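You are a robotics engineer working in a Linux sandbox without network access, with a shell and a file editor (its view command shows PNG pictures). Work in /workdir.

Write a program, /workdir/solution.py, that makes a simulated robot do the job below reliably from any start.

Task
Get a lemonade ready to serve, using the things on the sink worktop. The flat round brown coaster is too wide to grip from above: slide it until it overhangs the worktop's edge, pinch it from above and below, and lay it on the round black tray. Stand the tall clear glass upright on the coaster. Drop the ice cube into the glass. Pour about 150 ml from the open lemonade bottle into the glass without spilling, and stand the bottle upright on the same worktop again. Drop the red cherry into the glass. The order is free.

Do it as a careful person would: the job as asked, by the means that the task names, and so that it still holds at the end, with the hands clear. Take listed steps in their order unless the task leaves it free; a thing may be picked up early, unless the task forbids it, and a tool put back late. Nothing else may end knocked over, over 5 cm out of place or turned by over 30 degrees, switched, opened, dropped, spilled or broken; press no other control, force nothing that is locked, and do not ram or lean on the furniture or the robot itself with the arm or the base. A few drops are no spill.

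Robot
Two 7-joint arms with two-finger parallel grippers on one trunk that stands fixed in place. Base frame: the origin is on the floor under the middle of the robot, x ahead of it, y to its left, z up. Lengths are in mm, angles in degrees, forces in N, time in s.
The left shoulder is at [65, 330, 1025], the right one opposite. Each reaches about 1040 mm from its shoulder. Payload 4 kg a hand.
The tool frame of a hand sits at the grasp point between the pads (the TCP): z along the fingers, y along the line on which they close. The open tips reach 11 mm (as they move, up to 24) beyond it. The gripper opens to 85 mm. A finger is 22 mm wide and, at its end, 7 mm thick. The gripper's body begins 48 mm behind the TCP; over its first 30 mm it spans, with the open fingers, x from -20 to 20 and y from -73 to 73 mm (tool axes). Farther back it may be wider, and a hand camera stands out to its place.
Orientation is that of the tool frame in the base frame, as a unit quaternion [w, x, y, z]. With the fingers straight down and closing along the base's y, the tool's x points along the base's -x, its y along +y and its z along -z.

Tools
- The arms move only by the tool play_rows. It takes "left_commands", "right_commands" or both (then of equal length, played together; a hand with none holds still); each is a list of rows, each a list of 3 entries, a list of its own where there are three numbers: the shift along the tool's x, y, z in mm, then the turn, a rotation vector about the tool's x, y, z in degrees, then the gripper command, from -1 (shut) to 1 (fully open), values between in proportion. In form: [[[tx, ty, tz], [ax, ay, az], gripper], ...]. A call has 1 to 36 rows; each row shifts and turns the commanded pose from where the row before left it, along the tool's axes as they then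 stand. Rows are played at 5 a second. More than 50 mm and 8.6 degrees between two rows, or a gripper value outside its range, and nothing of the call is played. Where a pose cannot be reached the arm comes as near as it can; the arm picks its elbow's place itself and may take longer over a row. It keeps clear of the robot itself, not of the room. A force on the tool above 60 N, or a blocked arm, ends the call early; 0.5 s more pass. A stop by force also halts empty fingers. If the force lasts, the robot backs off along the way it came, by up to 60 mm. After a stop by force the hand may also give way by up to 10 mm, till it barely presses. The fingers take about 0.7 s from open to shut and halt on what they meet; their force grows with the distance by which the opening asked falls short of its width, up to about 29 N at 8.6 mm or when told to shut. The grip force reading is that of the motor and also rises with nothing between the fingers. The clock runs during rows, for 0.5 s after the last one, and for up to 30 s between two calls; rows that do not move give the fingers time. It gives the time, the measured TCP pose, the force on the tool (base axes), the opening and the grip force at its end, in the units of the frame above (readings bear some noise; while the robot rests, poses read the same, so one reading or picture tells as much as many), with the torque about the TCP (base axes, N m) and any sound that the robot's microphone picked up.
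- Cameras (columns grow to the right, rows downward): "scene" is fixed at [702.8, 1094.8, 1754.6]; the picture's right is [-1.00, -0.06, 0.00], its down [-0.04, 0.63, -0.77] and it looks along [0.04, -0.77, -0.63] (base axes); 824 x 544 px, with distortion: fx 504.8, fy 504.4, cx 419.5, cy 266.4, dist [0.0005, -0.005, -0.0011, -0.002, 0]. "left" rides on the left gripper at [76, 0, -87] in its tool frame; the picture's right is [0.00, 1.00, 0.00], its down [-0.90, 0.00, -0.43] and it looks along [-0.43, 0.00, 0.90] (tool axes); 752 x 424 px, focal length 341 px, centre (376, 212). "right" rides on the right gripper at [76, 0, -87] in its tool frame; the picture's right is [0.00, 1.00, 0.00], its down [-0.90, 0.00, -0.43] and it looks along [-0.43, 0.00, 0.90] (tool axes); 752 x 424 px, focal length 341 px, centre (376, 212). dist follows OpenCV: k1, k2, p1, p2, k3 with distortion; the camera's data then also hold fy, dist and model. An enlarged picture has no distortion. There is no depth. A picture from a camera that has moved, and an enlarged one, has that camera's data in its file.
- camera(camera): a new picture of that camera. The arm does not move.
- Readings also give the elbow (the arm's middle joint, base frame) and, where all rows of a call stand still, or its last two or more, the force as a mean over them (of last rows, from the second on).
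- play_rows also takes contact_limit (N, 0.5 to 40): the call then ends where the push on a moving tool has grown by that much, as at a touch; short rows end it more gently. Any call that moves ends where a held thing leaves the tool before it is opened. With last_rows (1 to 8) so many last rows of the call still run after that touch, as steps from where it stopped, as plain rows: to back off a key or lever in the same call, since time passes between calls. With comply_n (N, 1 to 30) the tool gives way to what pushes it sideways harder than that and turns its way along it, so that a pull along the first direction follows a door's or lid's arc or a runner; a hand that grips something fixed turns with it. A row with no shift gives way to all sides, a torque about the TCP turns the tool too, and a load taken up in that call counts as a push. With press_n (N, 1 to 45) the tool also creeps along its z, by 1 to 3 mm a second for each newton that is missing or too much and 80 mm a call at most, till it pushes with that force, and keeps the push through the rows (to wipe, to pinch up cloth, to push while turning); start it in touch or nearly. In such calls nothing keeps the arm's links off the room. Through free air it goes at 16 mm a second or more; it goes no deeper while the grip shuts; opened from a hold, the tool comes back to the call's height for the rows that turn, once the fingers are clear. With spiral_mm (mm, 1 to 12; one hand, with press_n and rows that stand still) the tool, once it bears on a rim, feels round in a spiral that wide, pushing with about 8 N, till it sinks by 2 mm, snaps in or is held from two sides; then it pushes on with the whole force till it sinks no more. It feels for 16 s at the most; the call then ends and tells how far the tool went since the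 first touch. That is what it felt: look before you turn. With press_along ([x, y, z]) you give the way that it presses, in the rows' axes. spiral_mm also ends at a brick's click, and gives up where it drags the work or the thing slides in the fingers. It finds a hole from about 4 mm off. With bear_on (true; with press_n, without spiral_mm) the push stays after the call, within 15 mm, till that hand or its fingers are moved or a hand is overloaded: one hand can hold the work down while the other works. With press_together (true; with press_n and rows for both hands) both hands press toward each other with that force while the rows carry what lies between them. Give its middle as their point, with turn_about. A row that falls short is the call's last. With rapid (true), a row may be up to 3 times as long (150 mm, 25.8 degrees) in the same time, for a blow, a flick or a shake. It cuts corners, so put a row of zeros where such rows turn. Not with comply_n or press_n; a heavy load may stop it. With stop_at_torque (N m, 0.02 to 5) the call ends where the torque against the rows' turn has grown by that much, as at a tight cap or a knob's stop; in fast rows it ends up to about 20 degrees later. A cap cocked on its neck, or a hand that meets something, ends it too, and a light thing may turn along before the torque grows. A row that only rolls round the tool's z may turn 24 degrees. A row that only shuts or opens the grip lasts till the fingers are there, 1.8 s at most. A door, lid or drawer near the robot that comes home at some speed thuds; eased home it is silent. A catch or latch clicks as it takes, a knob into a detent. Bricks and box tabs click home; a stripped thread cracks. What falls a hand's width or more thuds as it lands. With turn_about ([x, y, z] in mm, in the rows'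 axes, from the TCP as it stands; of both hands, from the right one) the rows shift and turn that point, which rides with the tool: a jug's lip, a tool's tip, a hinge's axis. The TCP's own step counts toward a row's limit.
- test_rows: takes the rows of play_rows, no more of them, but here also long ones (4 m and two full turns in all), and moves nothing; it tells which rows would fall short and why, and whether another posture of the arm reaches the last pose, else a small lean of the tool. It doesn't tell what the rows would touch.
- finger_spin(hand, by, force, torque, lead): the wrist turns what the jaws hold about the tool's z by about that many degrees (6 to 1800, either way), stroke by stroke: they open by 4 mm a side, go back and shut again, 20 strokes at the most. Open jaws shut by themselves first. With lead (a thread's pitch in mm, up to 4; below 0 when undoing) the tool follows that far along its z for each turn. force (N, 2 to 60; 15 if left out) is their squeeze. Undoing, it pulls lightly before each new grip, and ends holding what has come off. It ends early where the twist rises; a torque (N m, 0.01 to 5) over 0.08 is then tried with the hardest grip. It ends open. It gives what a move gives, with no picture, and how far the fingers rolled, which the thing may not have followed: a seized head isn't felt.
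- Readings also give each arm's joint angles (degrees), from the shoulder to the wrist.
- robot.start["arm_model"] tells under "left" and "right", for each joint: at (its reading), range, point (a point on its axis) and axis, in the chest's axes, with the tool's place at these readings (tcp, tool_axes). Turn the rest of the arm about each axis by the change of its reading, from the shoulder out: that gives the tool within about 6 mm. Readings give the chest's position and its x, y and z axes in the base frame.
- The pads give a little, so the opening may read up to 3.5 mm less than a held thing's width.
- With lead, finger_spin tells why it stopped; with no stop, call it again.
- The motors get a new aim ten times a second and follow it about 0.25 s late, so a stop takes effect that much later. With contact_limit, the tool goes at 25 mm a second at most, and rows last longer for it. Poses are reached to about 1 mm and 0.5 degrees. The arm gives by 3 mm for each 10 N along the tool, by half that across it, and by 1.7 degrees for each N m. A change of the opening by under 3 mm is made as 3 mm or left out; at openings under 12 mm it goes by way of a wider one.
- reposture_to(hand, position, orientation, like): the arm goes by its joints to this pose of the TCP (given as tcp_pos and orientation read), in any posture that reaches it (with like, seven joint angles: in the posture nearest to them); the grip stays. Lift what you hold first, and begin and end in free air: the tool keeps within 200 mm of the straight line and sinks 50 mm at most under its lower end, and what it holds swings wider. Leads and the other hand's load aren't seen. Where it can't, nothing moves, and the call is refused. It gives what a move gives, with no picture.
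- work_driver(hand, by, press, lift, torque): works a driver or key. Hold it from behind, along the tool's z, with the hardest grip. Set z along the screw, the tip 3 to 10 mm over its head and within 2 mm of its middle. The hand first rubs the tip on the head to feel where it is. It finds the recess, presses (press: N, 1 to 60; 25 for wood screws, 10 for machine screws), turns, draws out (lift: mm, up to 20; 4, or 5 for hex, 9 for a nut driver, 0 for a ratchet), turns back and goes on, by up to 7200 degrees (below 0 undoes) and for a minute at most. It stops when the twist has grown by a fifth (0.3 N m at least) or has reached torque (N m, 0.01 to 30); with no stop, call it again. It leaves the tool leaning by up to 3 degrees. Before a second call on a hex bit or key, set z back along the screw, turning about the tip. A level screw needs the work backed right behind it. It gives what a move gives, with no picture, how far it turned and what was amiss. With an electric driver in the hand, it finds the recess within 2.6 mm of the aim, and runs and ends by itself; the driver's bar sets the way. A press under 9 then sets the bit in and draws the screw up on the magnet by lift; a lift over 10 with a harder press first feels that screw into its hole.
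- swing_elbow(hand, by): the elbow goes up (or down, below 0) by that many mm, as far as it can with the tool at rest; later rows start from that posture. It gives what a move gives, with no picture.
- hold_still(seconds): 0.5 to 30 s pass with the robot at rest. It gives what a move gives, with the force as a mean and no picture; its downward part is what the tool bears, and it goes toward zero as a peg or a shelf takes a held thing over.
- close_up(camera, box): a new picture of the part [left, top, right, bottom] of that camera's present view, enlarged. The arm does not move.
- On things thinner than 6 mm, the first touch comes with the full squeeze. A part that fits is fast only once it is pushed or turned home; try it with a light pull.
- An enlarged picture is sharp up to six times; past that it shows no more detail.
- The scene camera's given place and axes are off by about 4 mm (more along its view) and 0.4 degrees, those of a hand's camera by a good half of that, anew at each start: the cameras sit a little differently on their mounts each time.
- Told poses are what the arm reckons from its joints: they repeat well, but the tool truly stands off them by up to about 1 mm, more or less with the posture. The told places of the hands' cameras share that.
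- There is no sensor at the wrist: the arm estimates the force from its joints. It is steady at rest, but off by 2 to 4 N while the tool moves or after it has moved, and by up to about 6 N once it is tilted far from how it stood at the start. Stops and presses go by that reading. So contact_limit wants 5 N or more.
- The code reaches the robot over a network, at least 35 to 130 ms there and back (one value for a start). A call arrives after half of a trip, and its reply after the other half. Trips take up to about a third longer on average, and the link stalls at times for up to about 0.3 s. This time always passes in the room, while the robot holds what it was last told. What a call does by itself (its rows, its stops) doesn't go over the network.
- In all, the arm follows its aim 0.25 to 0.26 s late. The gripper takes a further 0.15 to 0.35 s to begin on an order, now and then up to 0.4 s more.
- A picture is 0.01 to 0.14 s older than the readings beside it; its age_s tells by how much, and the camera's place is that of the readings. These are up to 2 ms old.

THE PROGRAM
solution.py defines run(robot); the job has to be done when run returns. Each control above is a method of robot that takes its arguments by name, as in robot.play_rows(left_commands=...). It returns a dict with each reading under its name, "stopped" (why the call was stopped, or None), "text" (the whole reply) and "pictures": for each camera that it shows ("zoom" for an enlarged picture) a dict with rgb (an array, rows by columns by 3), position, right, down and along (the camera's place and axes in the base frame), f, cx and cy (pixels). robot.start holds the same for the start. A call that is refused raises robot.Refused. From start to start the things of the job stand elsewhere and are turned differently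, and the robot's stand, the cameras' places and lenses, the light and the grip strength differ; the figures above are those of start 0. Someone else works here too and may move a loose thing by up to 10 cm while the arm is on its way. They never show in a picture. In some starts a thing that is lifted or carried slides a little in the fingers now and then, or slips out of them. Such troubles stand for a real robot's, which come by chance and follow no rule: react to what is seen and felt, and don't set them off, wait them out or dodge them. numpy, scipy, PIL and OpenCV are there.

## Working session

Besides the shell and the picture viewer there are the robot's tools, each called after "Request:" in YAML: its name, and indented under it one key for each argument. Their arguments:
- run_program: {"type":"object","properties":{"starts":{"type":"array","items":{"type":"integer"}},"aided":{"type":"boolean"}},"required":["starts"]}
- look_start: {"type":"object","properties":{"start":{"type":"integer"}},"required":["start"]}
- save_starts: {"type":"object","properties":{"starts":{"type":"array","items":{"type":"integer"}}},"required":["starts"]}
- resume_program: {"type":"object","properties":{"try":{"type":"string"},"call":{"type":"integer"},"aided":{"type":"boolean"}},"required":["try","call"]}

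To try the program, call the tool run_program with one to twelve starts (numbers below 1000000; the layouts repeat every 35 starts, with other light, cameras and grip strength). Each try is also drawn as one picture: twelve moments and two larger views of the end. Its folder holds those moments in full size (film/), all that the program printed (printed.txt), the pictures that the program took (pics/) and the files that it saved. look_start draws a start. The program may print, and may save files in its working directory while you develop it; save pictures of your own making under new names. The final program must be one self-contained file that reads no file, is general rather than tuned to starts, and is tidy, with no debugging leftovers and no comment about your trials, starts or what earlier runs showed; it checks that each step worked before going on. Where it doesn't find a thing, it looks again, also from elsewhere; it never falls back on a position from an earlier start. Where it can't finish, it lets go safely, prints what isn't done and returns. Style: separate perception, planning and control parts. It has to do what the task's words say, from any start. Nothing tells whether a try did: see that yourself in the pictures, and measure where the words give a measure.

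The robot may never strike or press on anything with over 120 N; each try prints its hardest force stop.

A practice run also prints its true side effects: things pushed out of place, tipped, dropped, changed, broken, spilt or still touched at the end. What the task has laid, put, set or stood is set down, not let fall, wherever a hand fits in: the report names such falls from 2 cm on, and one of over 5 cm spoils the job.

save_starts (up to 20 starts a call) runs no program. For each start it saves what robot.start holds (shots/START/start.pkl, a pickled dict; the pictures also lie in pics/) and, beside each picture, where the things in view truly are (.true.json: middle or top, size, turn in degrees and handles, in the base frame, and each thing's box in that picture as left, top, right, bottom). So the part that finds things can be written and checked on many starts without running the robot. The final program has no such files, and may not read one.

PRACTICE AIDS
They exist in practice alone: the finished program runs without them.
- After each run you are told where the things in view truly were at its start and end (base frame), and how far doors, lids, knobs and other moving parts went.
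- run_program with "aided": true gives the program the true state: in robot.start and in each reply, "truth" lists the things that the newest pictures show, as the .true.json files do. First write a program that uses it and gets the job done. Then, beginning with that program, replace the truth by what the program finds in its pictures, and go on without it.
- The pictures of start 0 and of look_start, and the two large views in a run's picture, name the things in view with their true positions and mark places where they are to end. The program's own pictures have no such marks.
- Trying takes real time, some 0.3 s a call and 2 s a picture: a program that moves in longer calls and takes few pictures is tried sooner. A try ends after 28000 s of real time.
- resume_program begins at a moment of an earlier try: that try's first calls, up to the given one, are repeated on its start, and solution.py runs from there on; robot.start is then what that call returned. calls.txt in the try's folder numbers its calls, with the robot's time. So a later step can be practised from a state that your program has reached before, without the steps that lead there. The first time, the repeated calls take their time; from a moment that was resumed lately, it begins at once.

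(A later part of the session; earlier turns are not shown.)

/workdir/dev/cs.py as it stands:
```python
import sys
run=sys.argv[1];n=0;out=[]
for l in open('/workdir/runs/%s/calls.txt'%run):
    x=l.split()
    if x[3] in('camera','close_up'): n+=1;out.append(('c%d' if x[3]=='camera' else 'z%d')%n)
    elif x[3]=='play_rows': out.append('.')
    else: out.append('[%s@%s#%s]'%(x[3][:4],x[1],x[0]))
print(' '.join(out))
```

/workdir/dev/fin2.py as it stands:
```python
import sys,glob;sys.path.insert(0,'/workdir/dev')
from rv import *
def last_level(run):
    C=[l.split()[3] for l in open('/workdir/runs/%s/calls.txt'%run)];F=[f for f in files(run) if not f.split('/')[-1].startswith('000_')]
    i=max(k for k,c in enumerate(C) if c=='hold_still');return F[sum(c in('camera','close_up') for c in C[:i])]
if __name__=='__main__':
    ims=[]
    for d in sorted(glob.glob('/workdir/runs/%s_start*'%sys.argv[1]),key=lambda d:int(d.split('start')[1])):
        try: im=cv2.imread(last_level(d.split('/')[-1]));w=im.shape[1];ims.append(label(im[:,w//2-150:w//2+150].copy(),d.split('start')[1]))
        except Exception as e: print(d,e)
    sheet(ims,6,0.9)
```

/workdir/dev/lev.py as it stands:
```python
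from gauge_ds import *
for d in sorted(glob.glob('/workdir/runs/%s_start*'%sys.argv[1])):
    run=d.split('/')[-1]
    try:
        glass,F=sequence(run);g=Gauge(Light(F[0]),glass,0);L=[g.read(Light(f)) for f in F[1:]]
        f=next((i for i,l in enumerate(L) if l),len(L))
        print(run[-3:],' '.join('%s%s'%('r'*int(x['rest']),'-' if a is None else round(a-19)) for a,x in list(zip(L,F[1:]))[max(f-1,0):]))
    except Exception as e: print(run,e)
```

Request:
run_program:
  starts: [289,290,291,292,293,294,295,296,297,298,299,306]

```text
start 289: the program ran to its end; ended at 463 s after 354 calls; force stops 0; side effects: none; picture: runs/053_start289/film.png
truly, at the start (base frame, mm): coaster middle [644.0, -297.0, 913.0], turned -4.0 degrees; round tray middle [770.0, 50.0, 922.0], turned 180.0 degrees; tall glass middle [802.0, -349.0, 985.0], turned -87.0 degrees; ice cube middle [608.0, 486.0, 922.0], turned -97.0 degrees; lemonade bottle middle [818.0, 325.0, 1026.0], turned 103.0 degrees; right sink unit worktop top [838.0, 90.0, 910.0], turned -90.0 degrees; cocktail cherry middle [610.0, -130.0, 919.0], turned 180.0 degrees
truly, at the end (base frame, mm): coaster middle [776.0, 45.0, 917.0], turned -11.0 degrees; round tray middle [770.0, 50.0, 922.0], turned 180.0 degrees; tall glass middle [775.0, 41.0, 995.0], turned -44.0 degrees; lemonade bottle middle [819.0, 324.0, 1026.0], turned 104.0 degrees; right sink unit worktop top [838.0, 90.0, 910.0], turned -90.0 degrees; lid middle [900.0, 400.0, 918.0], turned 180.0 degrees; washing-up liquid middle [1048.0, 190.0, 1022.0], turned -100.0 degrees
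truly, parts that move: spray bottle trigger turns from 0 (shut) to 20 (open) degrees: -0 at the start, -0 to -0 on the way, -0 at the end; sink unit cupboard door turns from 0 (shut) to 94 (open) degrees: 0 at the start, 0 to 0 on the way, 0 at the end
The lemonade is ready.

start 290: the program ran to its end; ended at 447 s after 425 calls; force stops 0; side effects: none; picture: runs/053_start290/film.png
truly, at the start (base frame, mm): coaster middle [632.0, -512.0, 913.0], turned -177.0 degrees; round tray middle [720.0, 0.0, 922.0], turned 180.0 degrees; tall glass middle [734.0, -484.0, 985.0], turned 169.0 degrees; ice cube middle [731.0, 302.0, 922.0], turned -84.0 degrees; lemonade bottle middle [857.0, 482.0, 1026.0], turned -35.0 degrees; right sink unit worktop top [788.0, 41.0, 910.0], turned -90.0 degrees; cocktail cherry middle [560.0, -180.0, 919.0], turned -180.0 degrees; lid middle [850.0, 350.0, 918.0], turned -180.0 degrees
truly, at the end (base frame, mm): coaster middle [722.0, 3.0, 917.0], turned 177.0 degrees; round tray middle [720.0, 0.0, 922.0], turned -180.0 degrees; tall glass middle [720.0, 5.0, 995.0], turned -167.0 degrees; lemonade bottle middle [858.0, 480.0, 1026.0], turned -35.0 degrees; right sink unit worktop top [788.0, 41.0, 910.0], turned -90.0 degrees; lid middle [850.0, 350.0, 918.0], turned -180.0 degrees; washing-up liquid middle [998.0, 141.0, 1022.0], turned -100.0 degrees
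truly, parts that move: spray bottle trigger turns from 0 (shut) to 20 (open) degrees: -0 at the start, -0 to -0 on the way, -0 at the end; tap lever turns from 0 (shut) to 40 (open) degrees: -0 at the start, -0 to -0 on the way, -0 at the end
While trying to lay the coaster on the tray: the glass was in the way.
While trying to drop the cherry into the glass: the cherry or something near it is not where it was.
While trying to drop the cherry into the glass: the cherry or something near it is not where it was.
The lemonade is ready.

start 291: the program ran to its end; ended at 472 s after 371 calls; force stops 0; side effects: none; picture: runs/053_start291/film.png
truly, at the start (base frame, mm): coaster middle [799.0, -464.0, 913.0], turned 12.0 degrees; round tray middle [820.0, 0.0, 922.0], turned 180.0 degrees; tall glass middle [865.0, -249.0, 985.0], turned 100.0 degrees; ice cube middle [739.0, 350.0, 922.0], turned -103.0 degrees; lemonade bottle middle [661.0, 484.0, 1026.0], turned 39.0 degrees; right sink unit worktop top [888.0, 40.0, 910.0], turned -90.0 degrees; cocktail cherry middle [660.0, -180.0, 919.0], turned 180.0 degrees
truly, at the end (base frame, mm): coaster middle [822.0, 5.0, 917.0], turned 19.0 degrees; round tray middle [820.0, 0.0, 922.0], turned 180.0 degrees; tall glass middle [823.0, 7.0, 995.0], turned 118.0 degrees; lemonade bottle middle [661.0, 484.0, 1026.0], turned 29.0 degrees; right sink unit worktop top [888.0, 40.0, 910.0], turned -90.0 degrees
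truly, parts that move: spray bottle trigger turns from 0 (shut) to 20 (open) degrees: -0 at the start, -0 to -0 on the way, -0 at the end; sink unit cupboard door turns from 0 (shut) to 94 (open) degrees: 0 at the start, 0 to 0 on the way, 0 at the end
The lemonade is ready.

start 292: the program ran to its end; ended at 526 s after 411 calls; force stops 0; side effects: none; picture: runs/053_start292/film.png
truly, at the start (base frame, mm): coaster middle [530.0, -494.0, 913.0], turned 156.0 degrees; round tray middle [720.0, -50.0, 922.0], turned 180.0 degrees; tall glass middle [810.0, -497.0, 985.0], turned 59.0 degrees; ice cube middle [600.0, 199.0, 922.0], turned 101.0 degrees; lemonade bottle middle [709.0, 437.0, 1026.0], turned 177.0 degrees; right sink unit worktop top [788.0, -10.0, 910.0], turned -90.0 degrees; cocktail cherry middle [560.0, -230.0, 919.0], turned 180.0 degrees
truly, at the end (base frame, mm): coaster middle [720.0, -44.0, 917.0], turned 163.0 degrees; round tray middle [720.0, -50.0, 922.0], turned 180.0 degrees; tall glass middle [719.0, -40.0, 995.0], turned 115.0 degrees; lemonade bottle middle [717.0, 435.0, 1026.0], turned 125.0 degrees; right sink unit worktop top [788.0, -10.0, 910.0], turned -90.0 degrees; lid middle [850.0, 300.0, 918.0], turned 180.0 degrees
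truly, parts that move: spray bottle trigger turns from 0 (shut) to 20 (open) degrees: -0 at the start, -0 to -0 on the way, -0 at the end
While trying to drop the ice into the glass: the fingers shut to 0 mm and did not hold the ice.
While trying to drop the ice into the glass: the ice is not in sight.
The lemonade is ready.

start 293: the program ran to its end; ended at 479 s after 374 calls; force stops 0; side effects: none; picture: runs/053_start293/film.png
truly, at the start (base frame, mm): coaster middle [544.0, -241.0, 913.0], turned 95.0 degrees; round tray middle [720.0, 150.0, 922.0], turned 180.0 degrees; tall glass middle [969.0, -220.0, 985.0], turned -112.0 degrees; ice cube middle [629.0, 459.0, 922.0], turned -143.0 degrees; lemonade bottle middle [692.0, 570.0, 1026.0], turned -146.0 degrees; right sink unit worktop top [788.0, 190.0, 910.0], turned -90.0 degrees; cocktail cherry middle [560.0, -30.0, 919.0], turned 180.0 degrees
truly, at the end (base frame, mm): coaster middle [721.0, 152.0, 917.0], turned 91.0 degrees; round tray middle [720.0, 150.0, 922.0], turned 180.0 degrees; tall glass middle [723.0, 156.0, 995.0], turned -83.0 degrees; lemonade bottle middle [692.0, 570.0, 1026.0], turned -136.0 degrees; right sink unit worktop top [788.0, 190.0, 910.0], turned -90.0 degrees; lid middle [850.0, 500.0, 918.0], turned 180.0 degrees
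truly, parts that move: spray bottle trigger turns from 0 (shut) to 20 (open) degrees: -0 at the start, -0 to -0 on the way, -0 at the end; sink unit cupboard door turns from 0 (shut) to 94 (open) degrees: 0 at the start, 0 to 0 on the way, 0 at the end
The lemonade is ready.

start 294: the program ran to its end; ended at 500 s after 390 calls; force stops 0; side effects: none; picture: runs/053_start294/film.png
truly, at the start (base frame, mm): coaster middle [793.0, -313.0, 913.0], turned -71.0 degrees; round tray middle [770.0, 150.0, 922.0], turned 180.0 degrees; tall glass middle [960.0, -212.0, 985.0], turned -78.0 degrees; ice cube middle [691.0, 471.0, 922.0], turned 164.0 degrees; lemonade bottle middle [614.0, 581.0, 1026.0], turned 110.0 degrees; right sink unit worktop top [838.0, 190.0, 910.0], turned -90.0 degrees; cocktail cherry middle [610.0, -30.0, 919.0], turned 180.0 degrees
truly, at the end (base frame, mm): coaster middle [771.0, 150.0, 917.0], turned -60.0 degrees; round tray middle [770.0, 150.0, 922.0], turned 180.0 degrees; tall glass middle [773.0, 149.0, 995.0], turned -52.0 degrees; lemonade bottle middle [613.0, 580.0, 1026.0], turned 116.0 degrees; right sink unit worktop top [838.0, 190.0, 910.0], turned -90.0 degrees
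truly, parts that move: spray bottle trigger turns from 0 (shut) to 20 (open) degrees: -0 at the start, -0 to -0 on the way, -0 at the end; sink unit cupboard door turns from 0 (shut) to 94 (open) degrees: 0 at the start, 0 to 0 on the way, 0 at the end
The lemonade is ready.

start 295: the program ran to its end; ended at 481 s after 390 calls; force stops 0; side effects: none; picture: runs/053_start295/film.png
truly, at the start (base frame, mm): coaster middle [711.0, -321.0, 913.0], turned -13.0 degrees; round tray middle [720.0, 0.0, 922.0], turned 180.0 degrees; tall glass middle [841.0, -427.0, 985.0], turned -36.0 degrees; ice cube middle [594.0, 306.0, 922.0], turned 107.0 degrees; lemonade bottle middle [521.0, 373.0, 1026.0], turned -96.0 degrees; right sink unit worktop top [788.0, 40.0, 910.0], turned -90.0 degrees; cocktail cherry middle [560.0, -180.0, 919.0], turned 180.0 degrees
truly, at the end (base frame, mm): coaster middle [721.0, -1.0, 917.0], turned -13.0 degrees; round tray middle [720.0, 0.0, 922.0], turned 180.0 degrees; tall glass middle [720.0, 0.0, 995.0], turned 20.0 degrees; lemonade bottle middle [522.0, 371.0, 1026.0], turned -91.0 degrees
truly, parts that move: spray bottle trigger turns from 0 (shut) to 20 (open) degrees: -0 at the start, -0 to -0 on the way, -0 at the end; sink unit cupboard door turns from 0 (shut) to 94 (open) degrees: 0 at the start, 0 to 0 on the way, 0 at the end
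While trying to lay the coaster on the tray: the coaster is not in sight.
The lemonade is ready.

start 296: the program ran to its end; ended at 475 s after 376 calls; force stops 0; side effects: none; picture: runs/053_start296/film.png
truly, at the start (base frame, mm): coaster middle [604.0, -322.0, 913.0], turned 144.0 degrees; round tray middle [720.0, 50.0, 922.0], turned 180.0 degrees; tall glass middle [924.0, -375.0, 985.0], turned -33.0 degrees; ice cube middle [636.0, 322.0, 922.0], turned 145.0 degrees; lemonade bottle middle [710.0, 528.0, 1026.0], turned -59.0 degrees; right sink unit worktop top [788.0, 90.0, 910.0], turned -90.0 degrees; cocktail cherry middle [560.0, -130.0, 919.0], turned 180.0 degrees
truly, at the end (base frame, mm): coaster middle [718.0, 53.0, 917.0], turned 146.0 degrees; round tray middle [720.0, 50.0, 922.0], turned 180.0 degrees; tall glass middle [719.0, 53.0, 995.0], turned 0.0 degrees; lemonade bottle middle [705.0, 525.0, 1026.0], turned -58.0 degrees; right sink unit worktop top [788.0, 90.0, 910.0], turned -90.0 degrees; lid middle [850.0, 400.0, 918.0], turned 180.0 degrees
truly, parts that move: spray bottle trigger turns from 0 (shut) to 20 (open) degrees: -0 at the start, -0 to -0 on the way, -0 at the end; sink unit cupboard door turns from 0 (shut) to 94 (open) degrees: 0 at the start, 0 to 0 on the way, 0 at the end
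The lemonade is ready.

start 297: the program ran to its end; ended at 477 s after 392 calls; force stops 0; side effects: none; picture: runs/053_start297/film.png
truly, at the start (base frame, mm): coaster middle [656.0, -515.0, 913.0], turned 108.0 degrees; round tray middle [720.0, -50.0, 922.0], turned 180.0 degrees; tall glass middle [526.0, -492.0, 985.0], turned 110.0 degrees; ice cube middle [557.0, 229.0, 922.0], turned -131.0 degrees; lemonade bottle middle [774.0, 249.0, 1026.0], turned 134.0 degrees; right sink unit worktop top [788.0, -10.0, 910.0], turned -90.0 degrees; cocktail cherry middle [560.0, -230.0, 919.0], turned 180.0 degrees
truly, at the end (base frame, mm): coaster middle [717.0, -51.0, 917.0], turned 106.0 degrees; round tray middle [720.0, -50.0, 922.0], turned 180.0 degrees; tall glass middle [716.0, -51.0, 995.0], turned 144.0 degrees; lemonade bottle middle [777.0, 247.0, 1026.0], turned 120.0 degrees; right sink unit worktop top [788.0, -10.0, 910.0], turned -90.0 degrees; lid middle [850.0, 300.0, 918.0], turned 180.0 degrees; washing-up liquid middle [998.0, 90.0, 1022.0], turned -100.0 degrees
truly, parts that move: spray bottle trigger turns from 0 (shut) to 20 (open) degrees: -0 at the start, -0 to -0 on the way, -0 at the end; sink unit cupboard door turns from 0 (shut) to 94 (open) degrees: 0 at the start, 0 to 0 on the way, 0 at the end
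While trying to lay the coaster on the tray: the glass was in the way.
The lemonade is ready.

start 298: the program ran to its end; ended at 450 s after 351 calls; force stops 0; side effects: none; picture: runs/053_start298/film.png
truly, at the start (base frame, mm): coaster middle [752.0, -371.0, 913.0], turned 69.0 degrees; round tray middle [720.0, 100.0, 922.0], turned 180.0 degrees; tall glass middle [875.0, -271.0, 985.0], turned 158.0 degrees; ice cube middle [577.0, 501.0, 922.0], turned 36.0 degrees; lemonade bottle middle [803.0, 352.0, 1026.0], turned 89.0 degrees; right sink unit worktop top [788.0, 140.0, 910.0], turned -90.0 degrees; cocktail cherry middle [560.0, -80.0, 919.0], turned 180.0 degrees
truly, at the end (base frame, mm): coaster middle [725.0, 101.0, 917.0], turned 58.0 degrees; round tray middle [720.0, 100.0, 922.0], turned 180.0 degrees; tall glass middle [723.0, 99.0, 995.0], turned -173.0 degrees; lemonade bottle middle [805.0, 351.0, 1026.0], turned 89.0 degrees; right sink unit worktop top [788.0, 140.0, 910.0], turned -90.0 degrees; lid middle [850.0, 450.0, 918.0], turned 180.0 degrees; washing-up liquid middle [998.0, 240.0, 1022.0], turned -100.0 degrees
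truly, parts that move: spray bottle trigger turns from 0 (shut) to 20 (open) degrees: -0 at the start, -0 to -0 on the way, -0 at the end; sink unit cupboard door turns from 0 (shut) to 94 (open) degrees: 0 at the start, 0 to 0 on the way, 0 at the end
The lemonade is ready.

start 299: the program ran to its end; ended at 488 s after 363 calls; force stops 0; side effects: none; picture: runs/053_start299/film.png
truly, at the start (base frame, mm): coaster middle [693.0, -416.0, 913.0], turned -68.0 degrees; round tray middle [770.0, 50.0, 922.0], turned 180.0 degrees; tall glass middle [726.0, -202.0, 985.0], turned 54.0 degrees; ice cube middle [702.0, 481.0, 922.0], turned -59.0 degrees; lemonade bottle middle [843.0, 520.0, 1026.0], turned 53.0 degrees; right sink unit worktop top [838.0, 90.0, 910.0], turned -90.0 degrees; cocktail cherry middle [610.0, -130.0, 919.0], turned 180.0 degrees
truly, at the end (base frame, mm): coaster middle [774.0, 56.0, 917.0], turned -66.0 degrees; round tray middle [770.0, 50.0, 922.0], turned 180.0 degrees; tall glass middle [773.0, 59.0, 995.0], turned 42.0 degrees; lemonade bottle middle [843.0, 519.0, 1026.0], turned 59.0 degrees; right sink unit worktop top [838.0, 90.0, 910.0], turned -90.0 degrees; lid middle [900.0, 400.0, 918.0], turned 180.0 degrees
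truly, parts that move: spray bottle trigger turns from 0 (shut) to 20 (open) degrees: -0 at the start, -0 to -0 on the way, -0 at the end; sink unit cupboard door turns from 0 (shut) to 94 (open) degrees: 0 at the start, 0 to 0 on the way, 0 at the end
The lemonade is ready.

start 306: the program ran to its end; ended at 643 s after 436 calls; force stops 0; side effects: none; picture: runs/053_start306/film.png
truly, at the start (base frame, mm): coaster middle [407.0, -810.0, 913.0], turned -140.0 degrees; round tray middle [580.0, -509.0, 922.0], turned 135.0 degrees; tall glass middle [355.0, -950.0, 985.0], turned -44.0 degrees; ice cube middle [607.0, -235.0, 922.0], turned 102.0 degrees; lemonade bottle middle [800.0, -316.0, 1026.0], turned -103.0 degrees; right sink unit worktop top [657.0, -528.0, 910.0], turned -135.0 degrees; cocktail cherry middle [339.0, -523.0, 919.0], turned 135.0 degrees
truly, at the end (base frame, mm): coaster middle [588.0, -509.0, 917.0], turned -128.0 degrees; round tray middle [580.0, -509.0, 922.0], turned 135.0 degrees; tall glass middle [587.0, -510.0, 995.0], turned 21.0 degrees; lemonade bottle middle [786.0, -315.0, 1026.0], turned -103.0 degrees; right sink unit worktop top [657.0, -528.0, 910.0], turned -135.0 degrees; lid middle [919.0, -354.0, 918.0], turned 135.0 degrees; washing-up liquid middle [876.0, -606.0, 1022.0], turned -145.0 degrees
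truly, parts that move: spray bottle trigger turns from 0 (shut) to 20 (open) degrees: -0 at the start, -0 to -0 on the way, -0 at the end; sink unit cupboard door turns from 0 (shut) to 94 (open) degrees: 0 at the start, 0 to 0 on the way, 0 at the end
While trying to drop the ice into the glass: the fingers shut to 0 mm and did not hold the ice.
While trying to drop the ice into the glass: the ice is not in sight.
The lemonade is ready.
```

```bash
cd /workdir; export OMP_NUM_THREADS=1 OPENBLAS_NUM_THREADS=1; python dev/fin2.py 053; cd dev; cp v.png v1.png; python lev.py 053; cd ..; cmp solution.py dev/solution_final4.py && echo final4; python dev/lint.py; grep -n -i -E "truth|start [0-9]|trial|pickle|imwrite|open\(" solution.py; for s in 292 306; do python dev/cs.py 053_start$s | cut -c900-2100; done
```

```text
289 - 22 16 29 49 63 78 89 99 111 122 131 143 r146
290 - -1 16 41 55 63 79 84 104 117 126 136 146 r151
291 - -1 5 33 55 67 77 88 99 111 123 137 146 r149
292 - 15 16 33 53 67 74 88 100 111 124 135 146 r150
293 - 29 -4 29 35 50 61 76 88 98 109 123 133 142 150 r150
294 - -2 23 47 64 72 81 92 103 121 129 136 141 146 151 r154
295 - 41 - 33 24 38 53 64 79 88 100 112 123 135 145 r150
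296 - 42 41 44 42 62 83 97 106 114 127 140 145 151 r154
297 - 0 19 51 58 64 82 100 107 118 137 143 r149
298 - 5 22 45 57 66 81 91 102 113 127 137 146 r150
299 - 27 21 30 49 63 77 88 100 111 122 133 141 149 r152
306 - -4 11 28 52 56 69 86 92 109 121 131 136 146 r149
final4
unused ['run']
stage ['plan']
2396 lines; prints 3 open 0 []
 . [repo@261.2#161] . [test@263.1#163] c67 z68 . c69 z70 . . . . . [test@278.2#174] . [test@279.6#176] c71 z72 . [repo@293.4#180] [repo@301.5#181] . [test@303.5#183] c73 z74 . [repo@313.5#187] . [test@314.4#189] . [test@319.0#191] c75 z76 [test@320.9#194] . [test@327.1#196] c77 z78 . c79 z80 . . . [test@338.1#205] . . c81 z82 z83 . c84 z85 . . . z86 c87 z88 [test@354.1#220] . [test@358.5#222] . [test@362.0#224] c89 z90 . c91 z92 . . . . . [test@373.7#235] . . c93 z94 z95 . c96 z97 . . . z98 c99 z100 [test@397.5#250] . [repo@410.4#252] . [test@411.9#254] c101 z102 . c103 z104 . c105 z106 . c107 z108 . c109 z110 . . . . [test@423.0#273] . c111 . c112 . c113 . c114 . c115 . c116 . c117 . c118 . c119 . c120 . c121 [test@437.4#296] . [test@442.6#298] c122 z123 . z124 . z125 . z126 . z127 . z128 . z129 . z130 . z131 . z132 . z133 . z134 . z135 . z136 . z137 . z138 . z139 . z140 . z141 . z142 . z143 . z144 . z145 . z146 . z147 . z148 . z149 . z150 . z151 . z152 . z153 . z154 . z155 . z156 . z157 . z158 . z159 . z160 . z161 . z162 . [hold@494.0#380] z163 . [test@498.5#383] . [test@502.6#385] c164 . c165 . c166 . c167 . c168 . c169 . c170 . c171 . c172 . c173 c174 . . . . c175 z176
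[test@328.8#171] . [test@330.3#173] c70 z71 . [repo@339.8#177] . [test@341.7#179] c72 z73 . [repo@351.8#183] [test@352.1#184] . [test@357.5#186] c74 z75 [test@387.8#189] . [test@392.8#191] . [test@396.0#193] c76 z77 . c78 z79 . . . [test@407.4#202] . . c80 z81 z82 . c83 z84 . . . z85 c86 z87 [test@444.4#217] . [test@447.6#219] c88 z89 . c90 z91 . . . . . [test@459.3#230] . . c92 z93 z94 . c95 z96 . . . z97 c98 z99 . [repo@495.3#246] . [test@498.4#248] c100 z101 . c102 z103 . c104 z105 . c106 z107 . c108 z109 . . . . [test@512.0#267] . c110 . c111 . c112 . c113 . c114 . c115 . c116 . c117 . c118 . c119 . c120 . c121 . c122 . c123 . c124 . c125 . c126 . c127 . c128 [test@537.3#306] . [test@543.6#308] c129 z130 . z131 . z132 . z133 . z134 . z135 . z136 . z137 . z138 . z139 . z140 . z141 . z142 . z143 . z144 . z145 . z146 . z147 . z148 . z149 . z150 . z151 . z152 . z153 . z154 . z155 . z156 . z157 . z158 . z159 . z160 . z161 . z162 . z163 . z164 . z165 . z166 . z167 . z168 . z169 . [hold@597.3#390] z170 . [test@602.5#393] . [test@608.9#395] c171 . c172 . c173 . c174 . c175 . c176 . c177 . c178 . c179 . c180 . c181 . c182 . c183 . c184 . c185 . c186 . c187 . c188 c189 . . . c190 z191
```

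View /workdir/dev/v1.png

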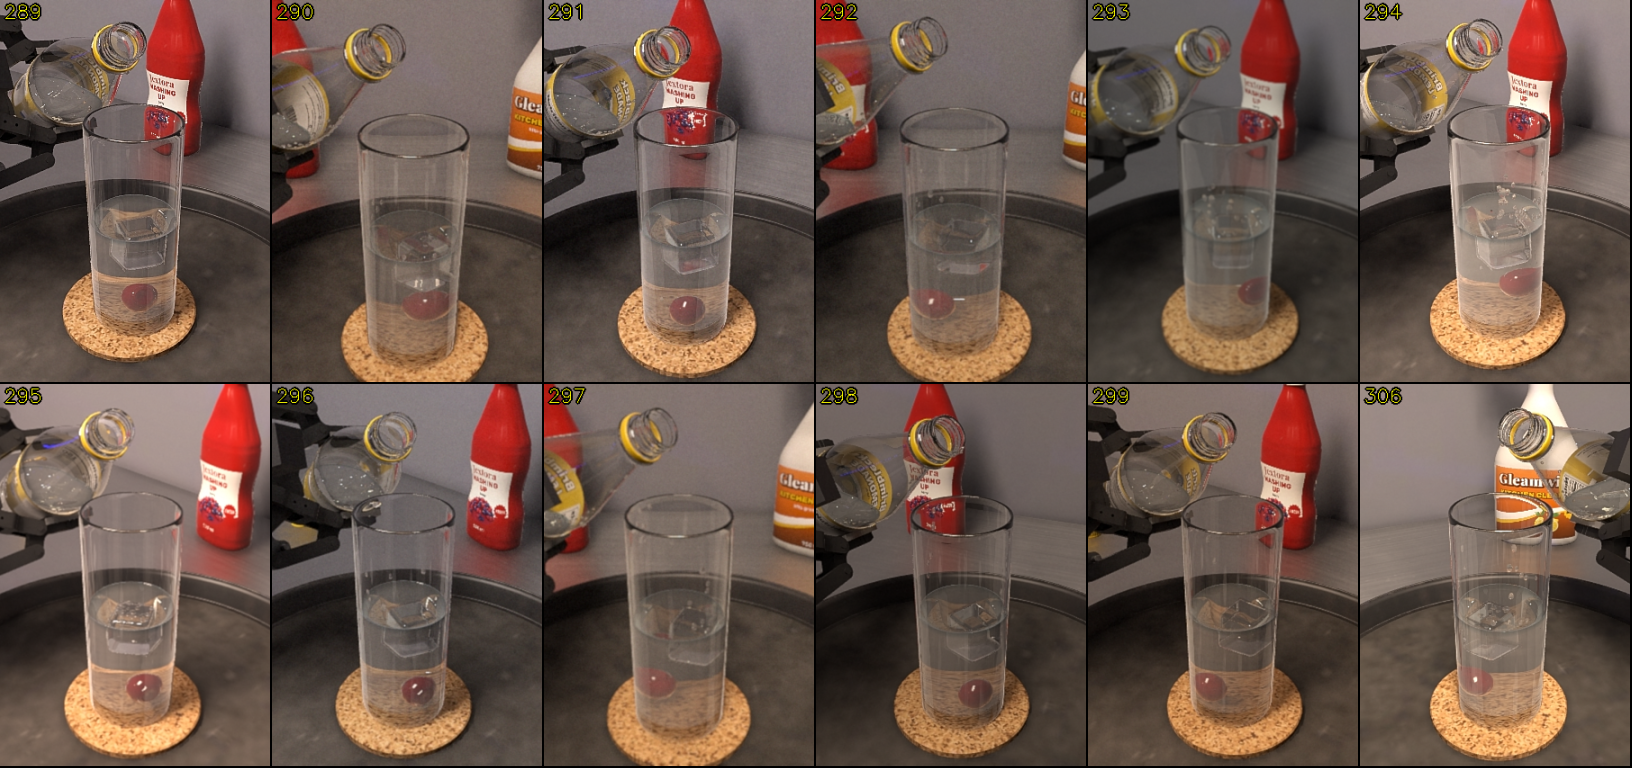

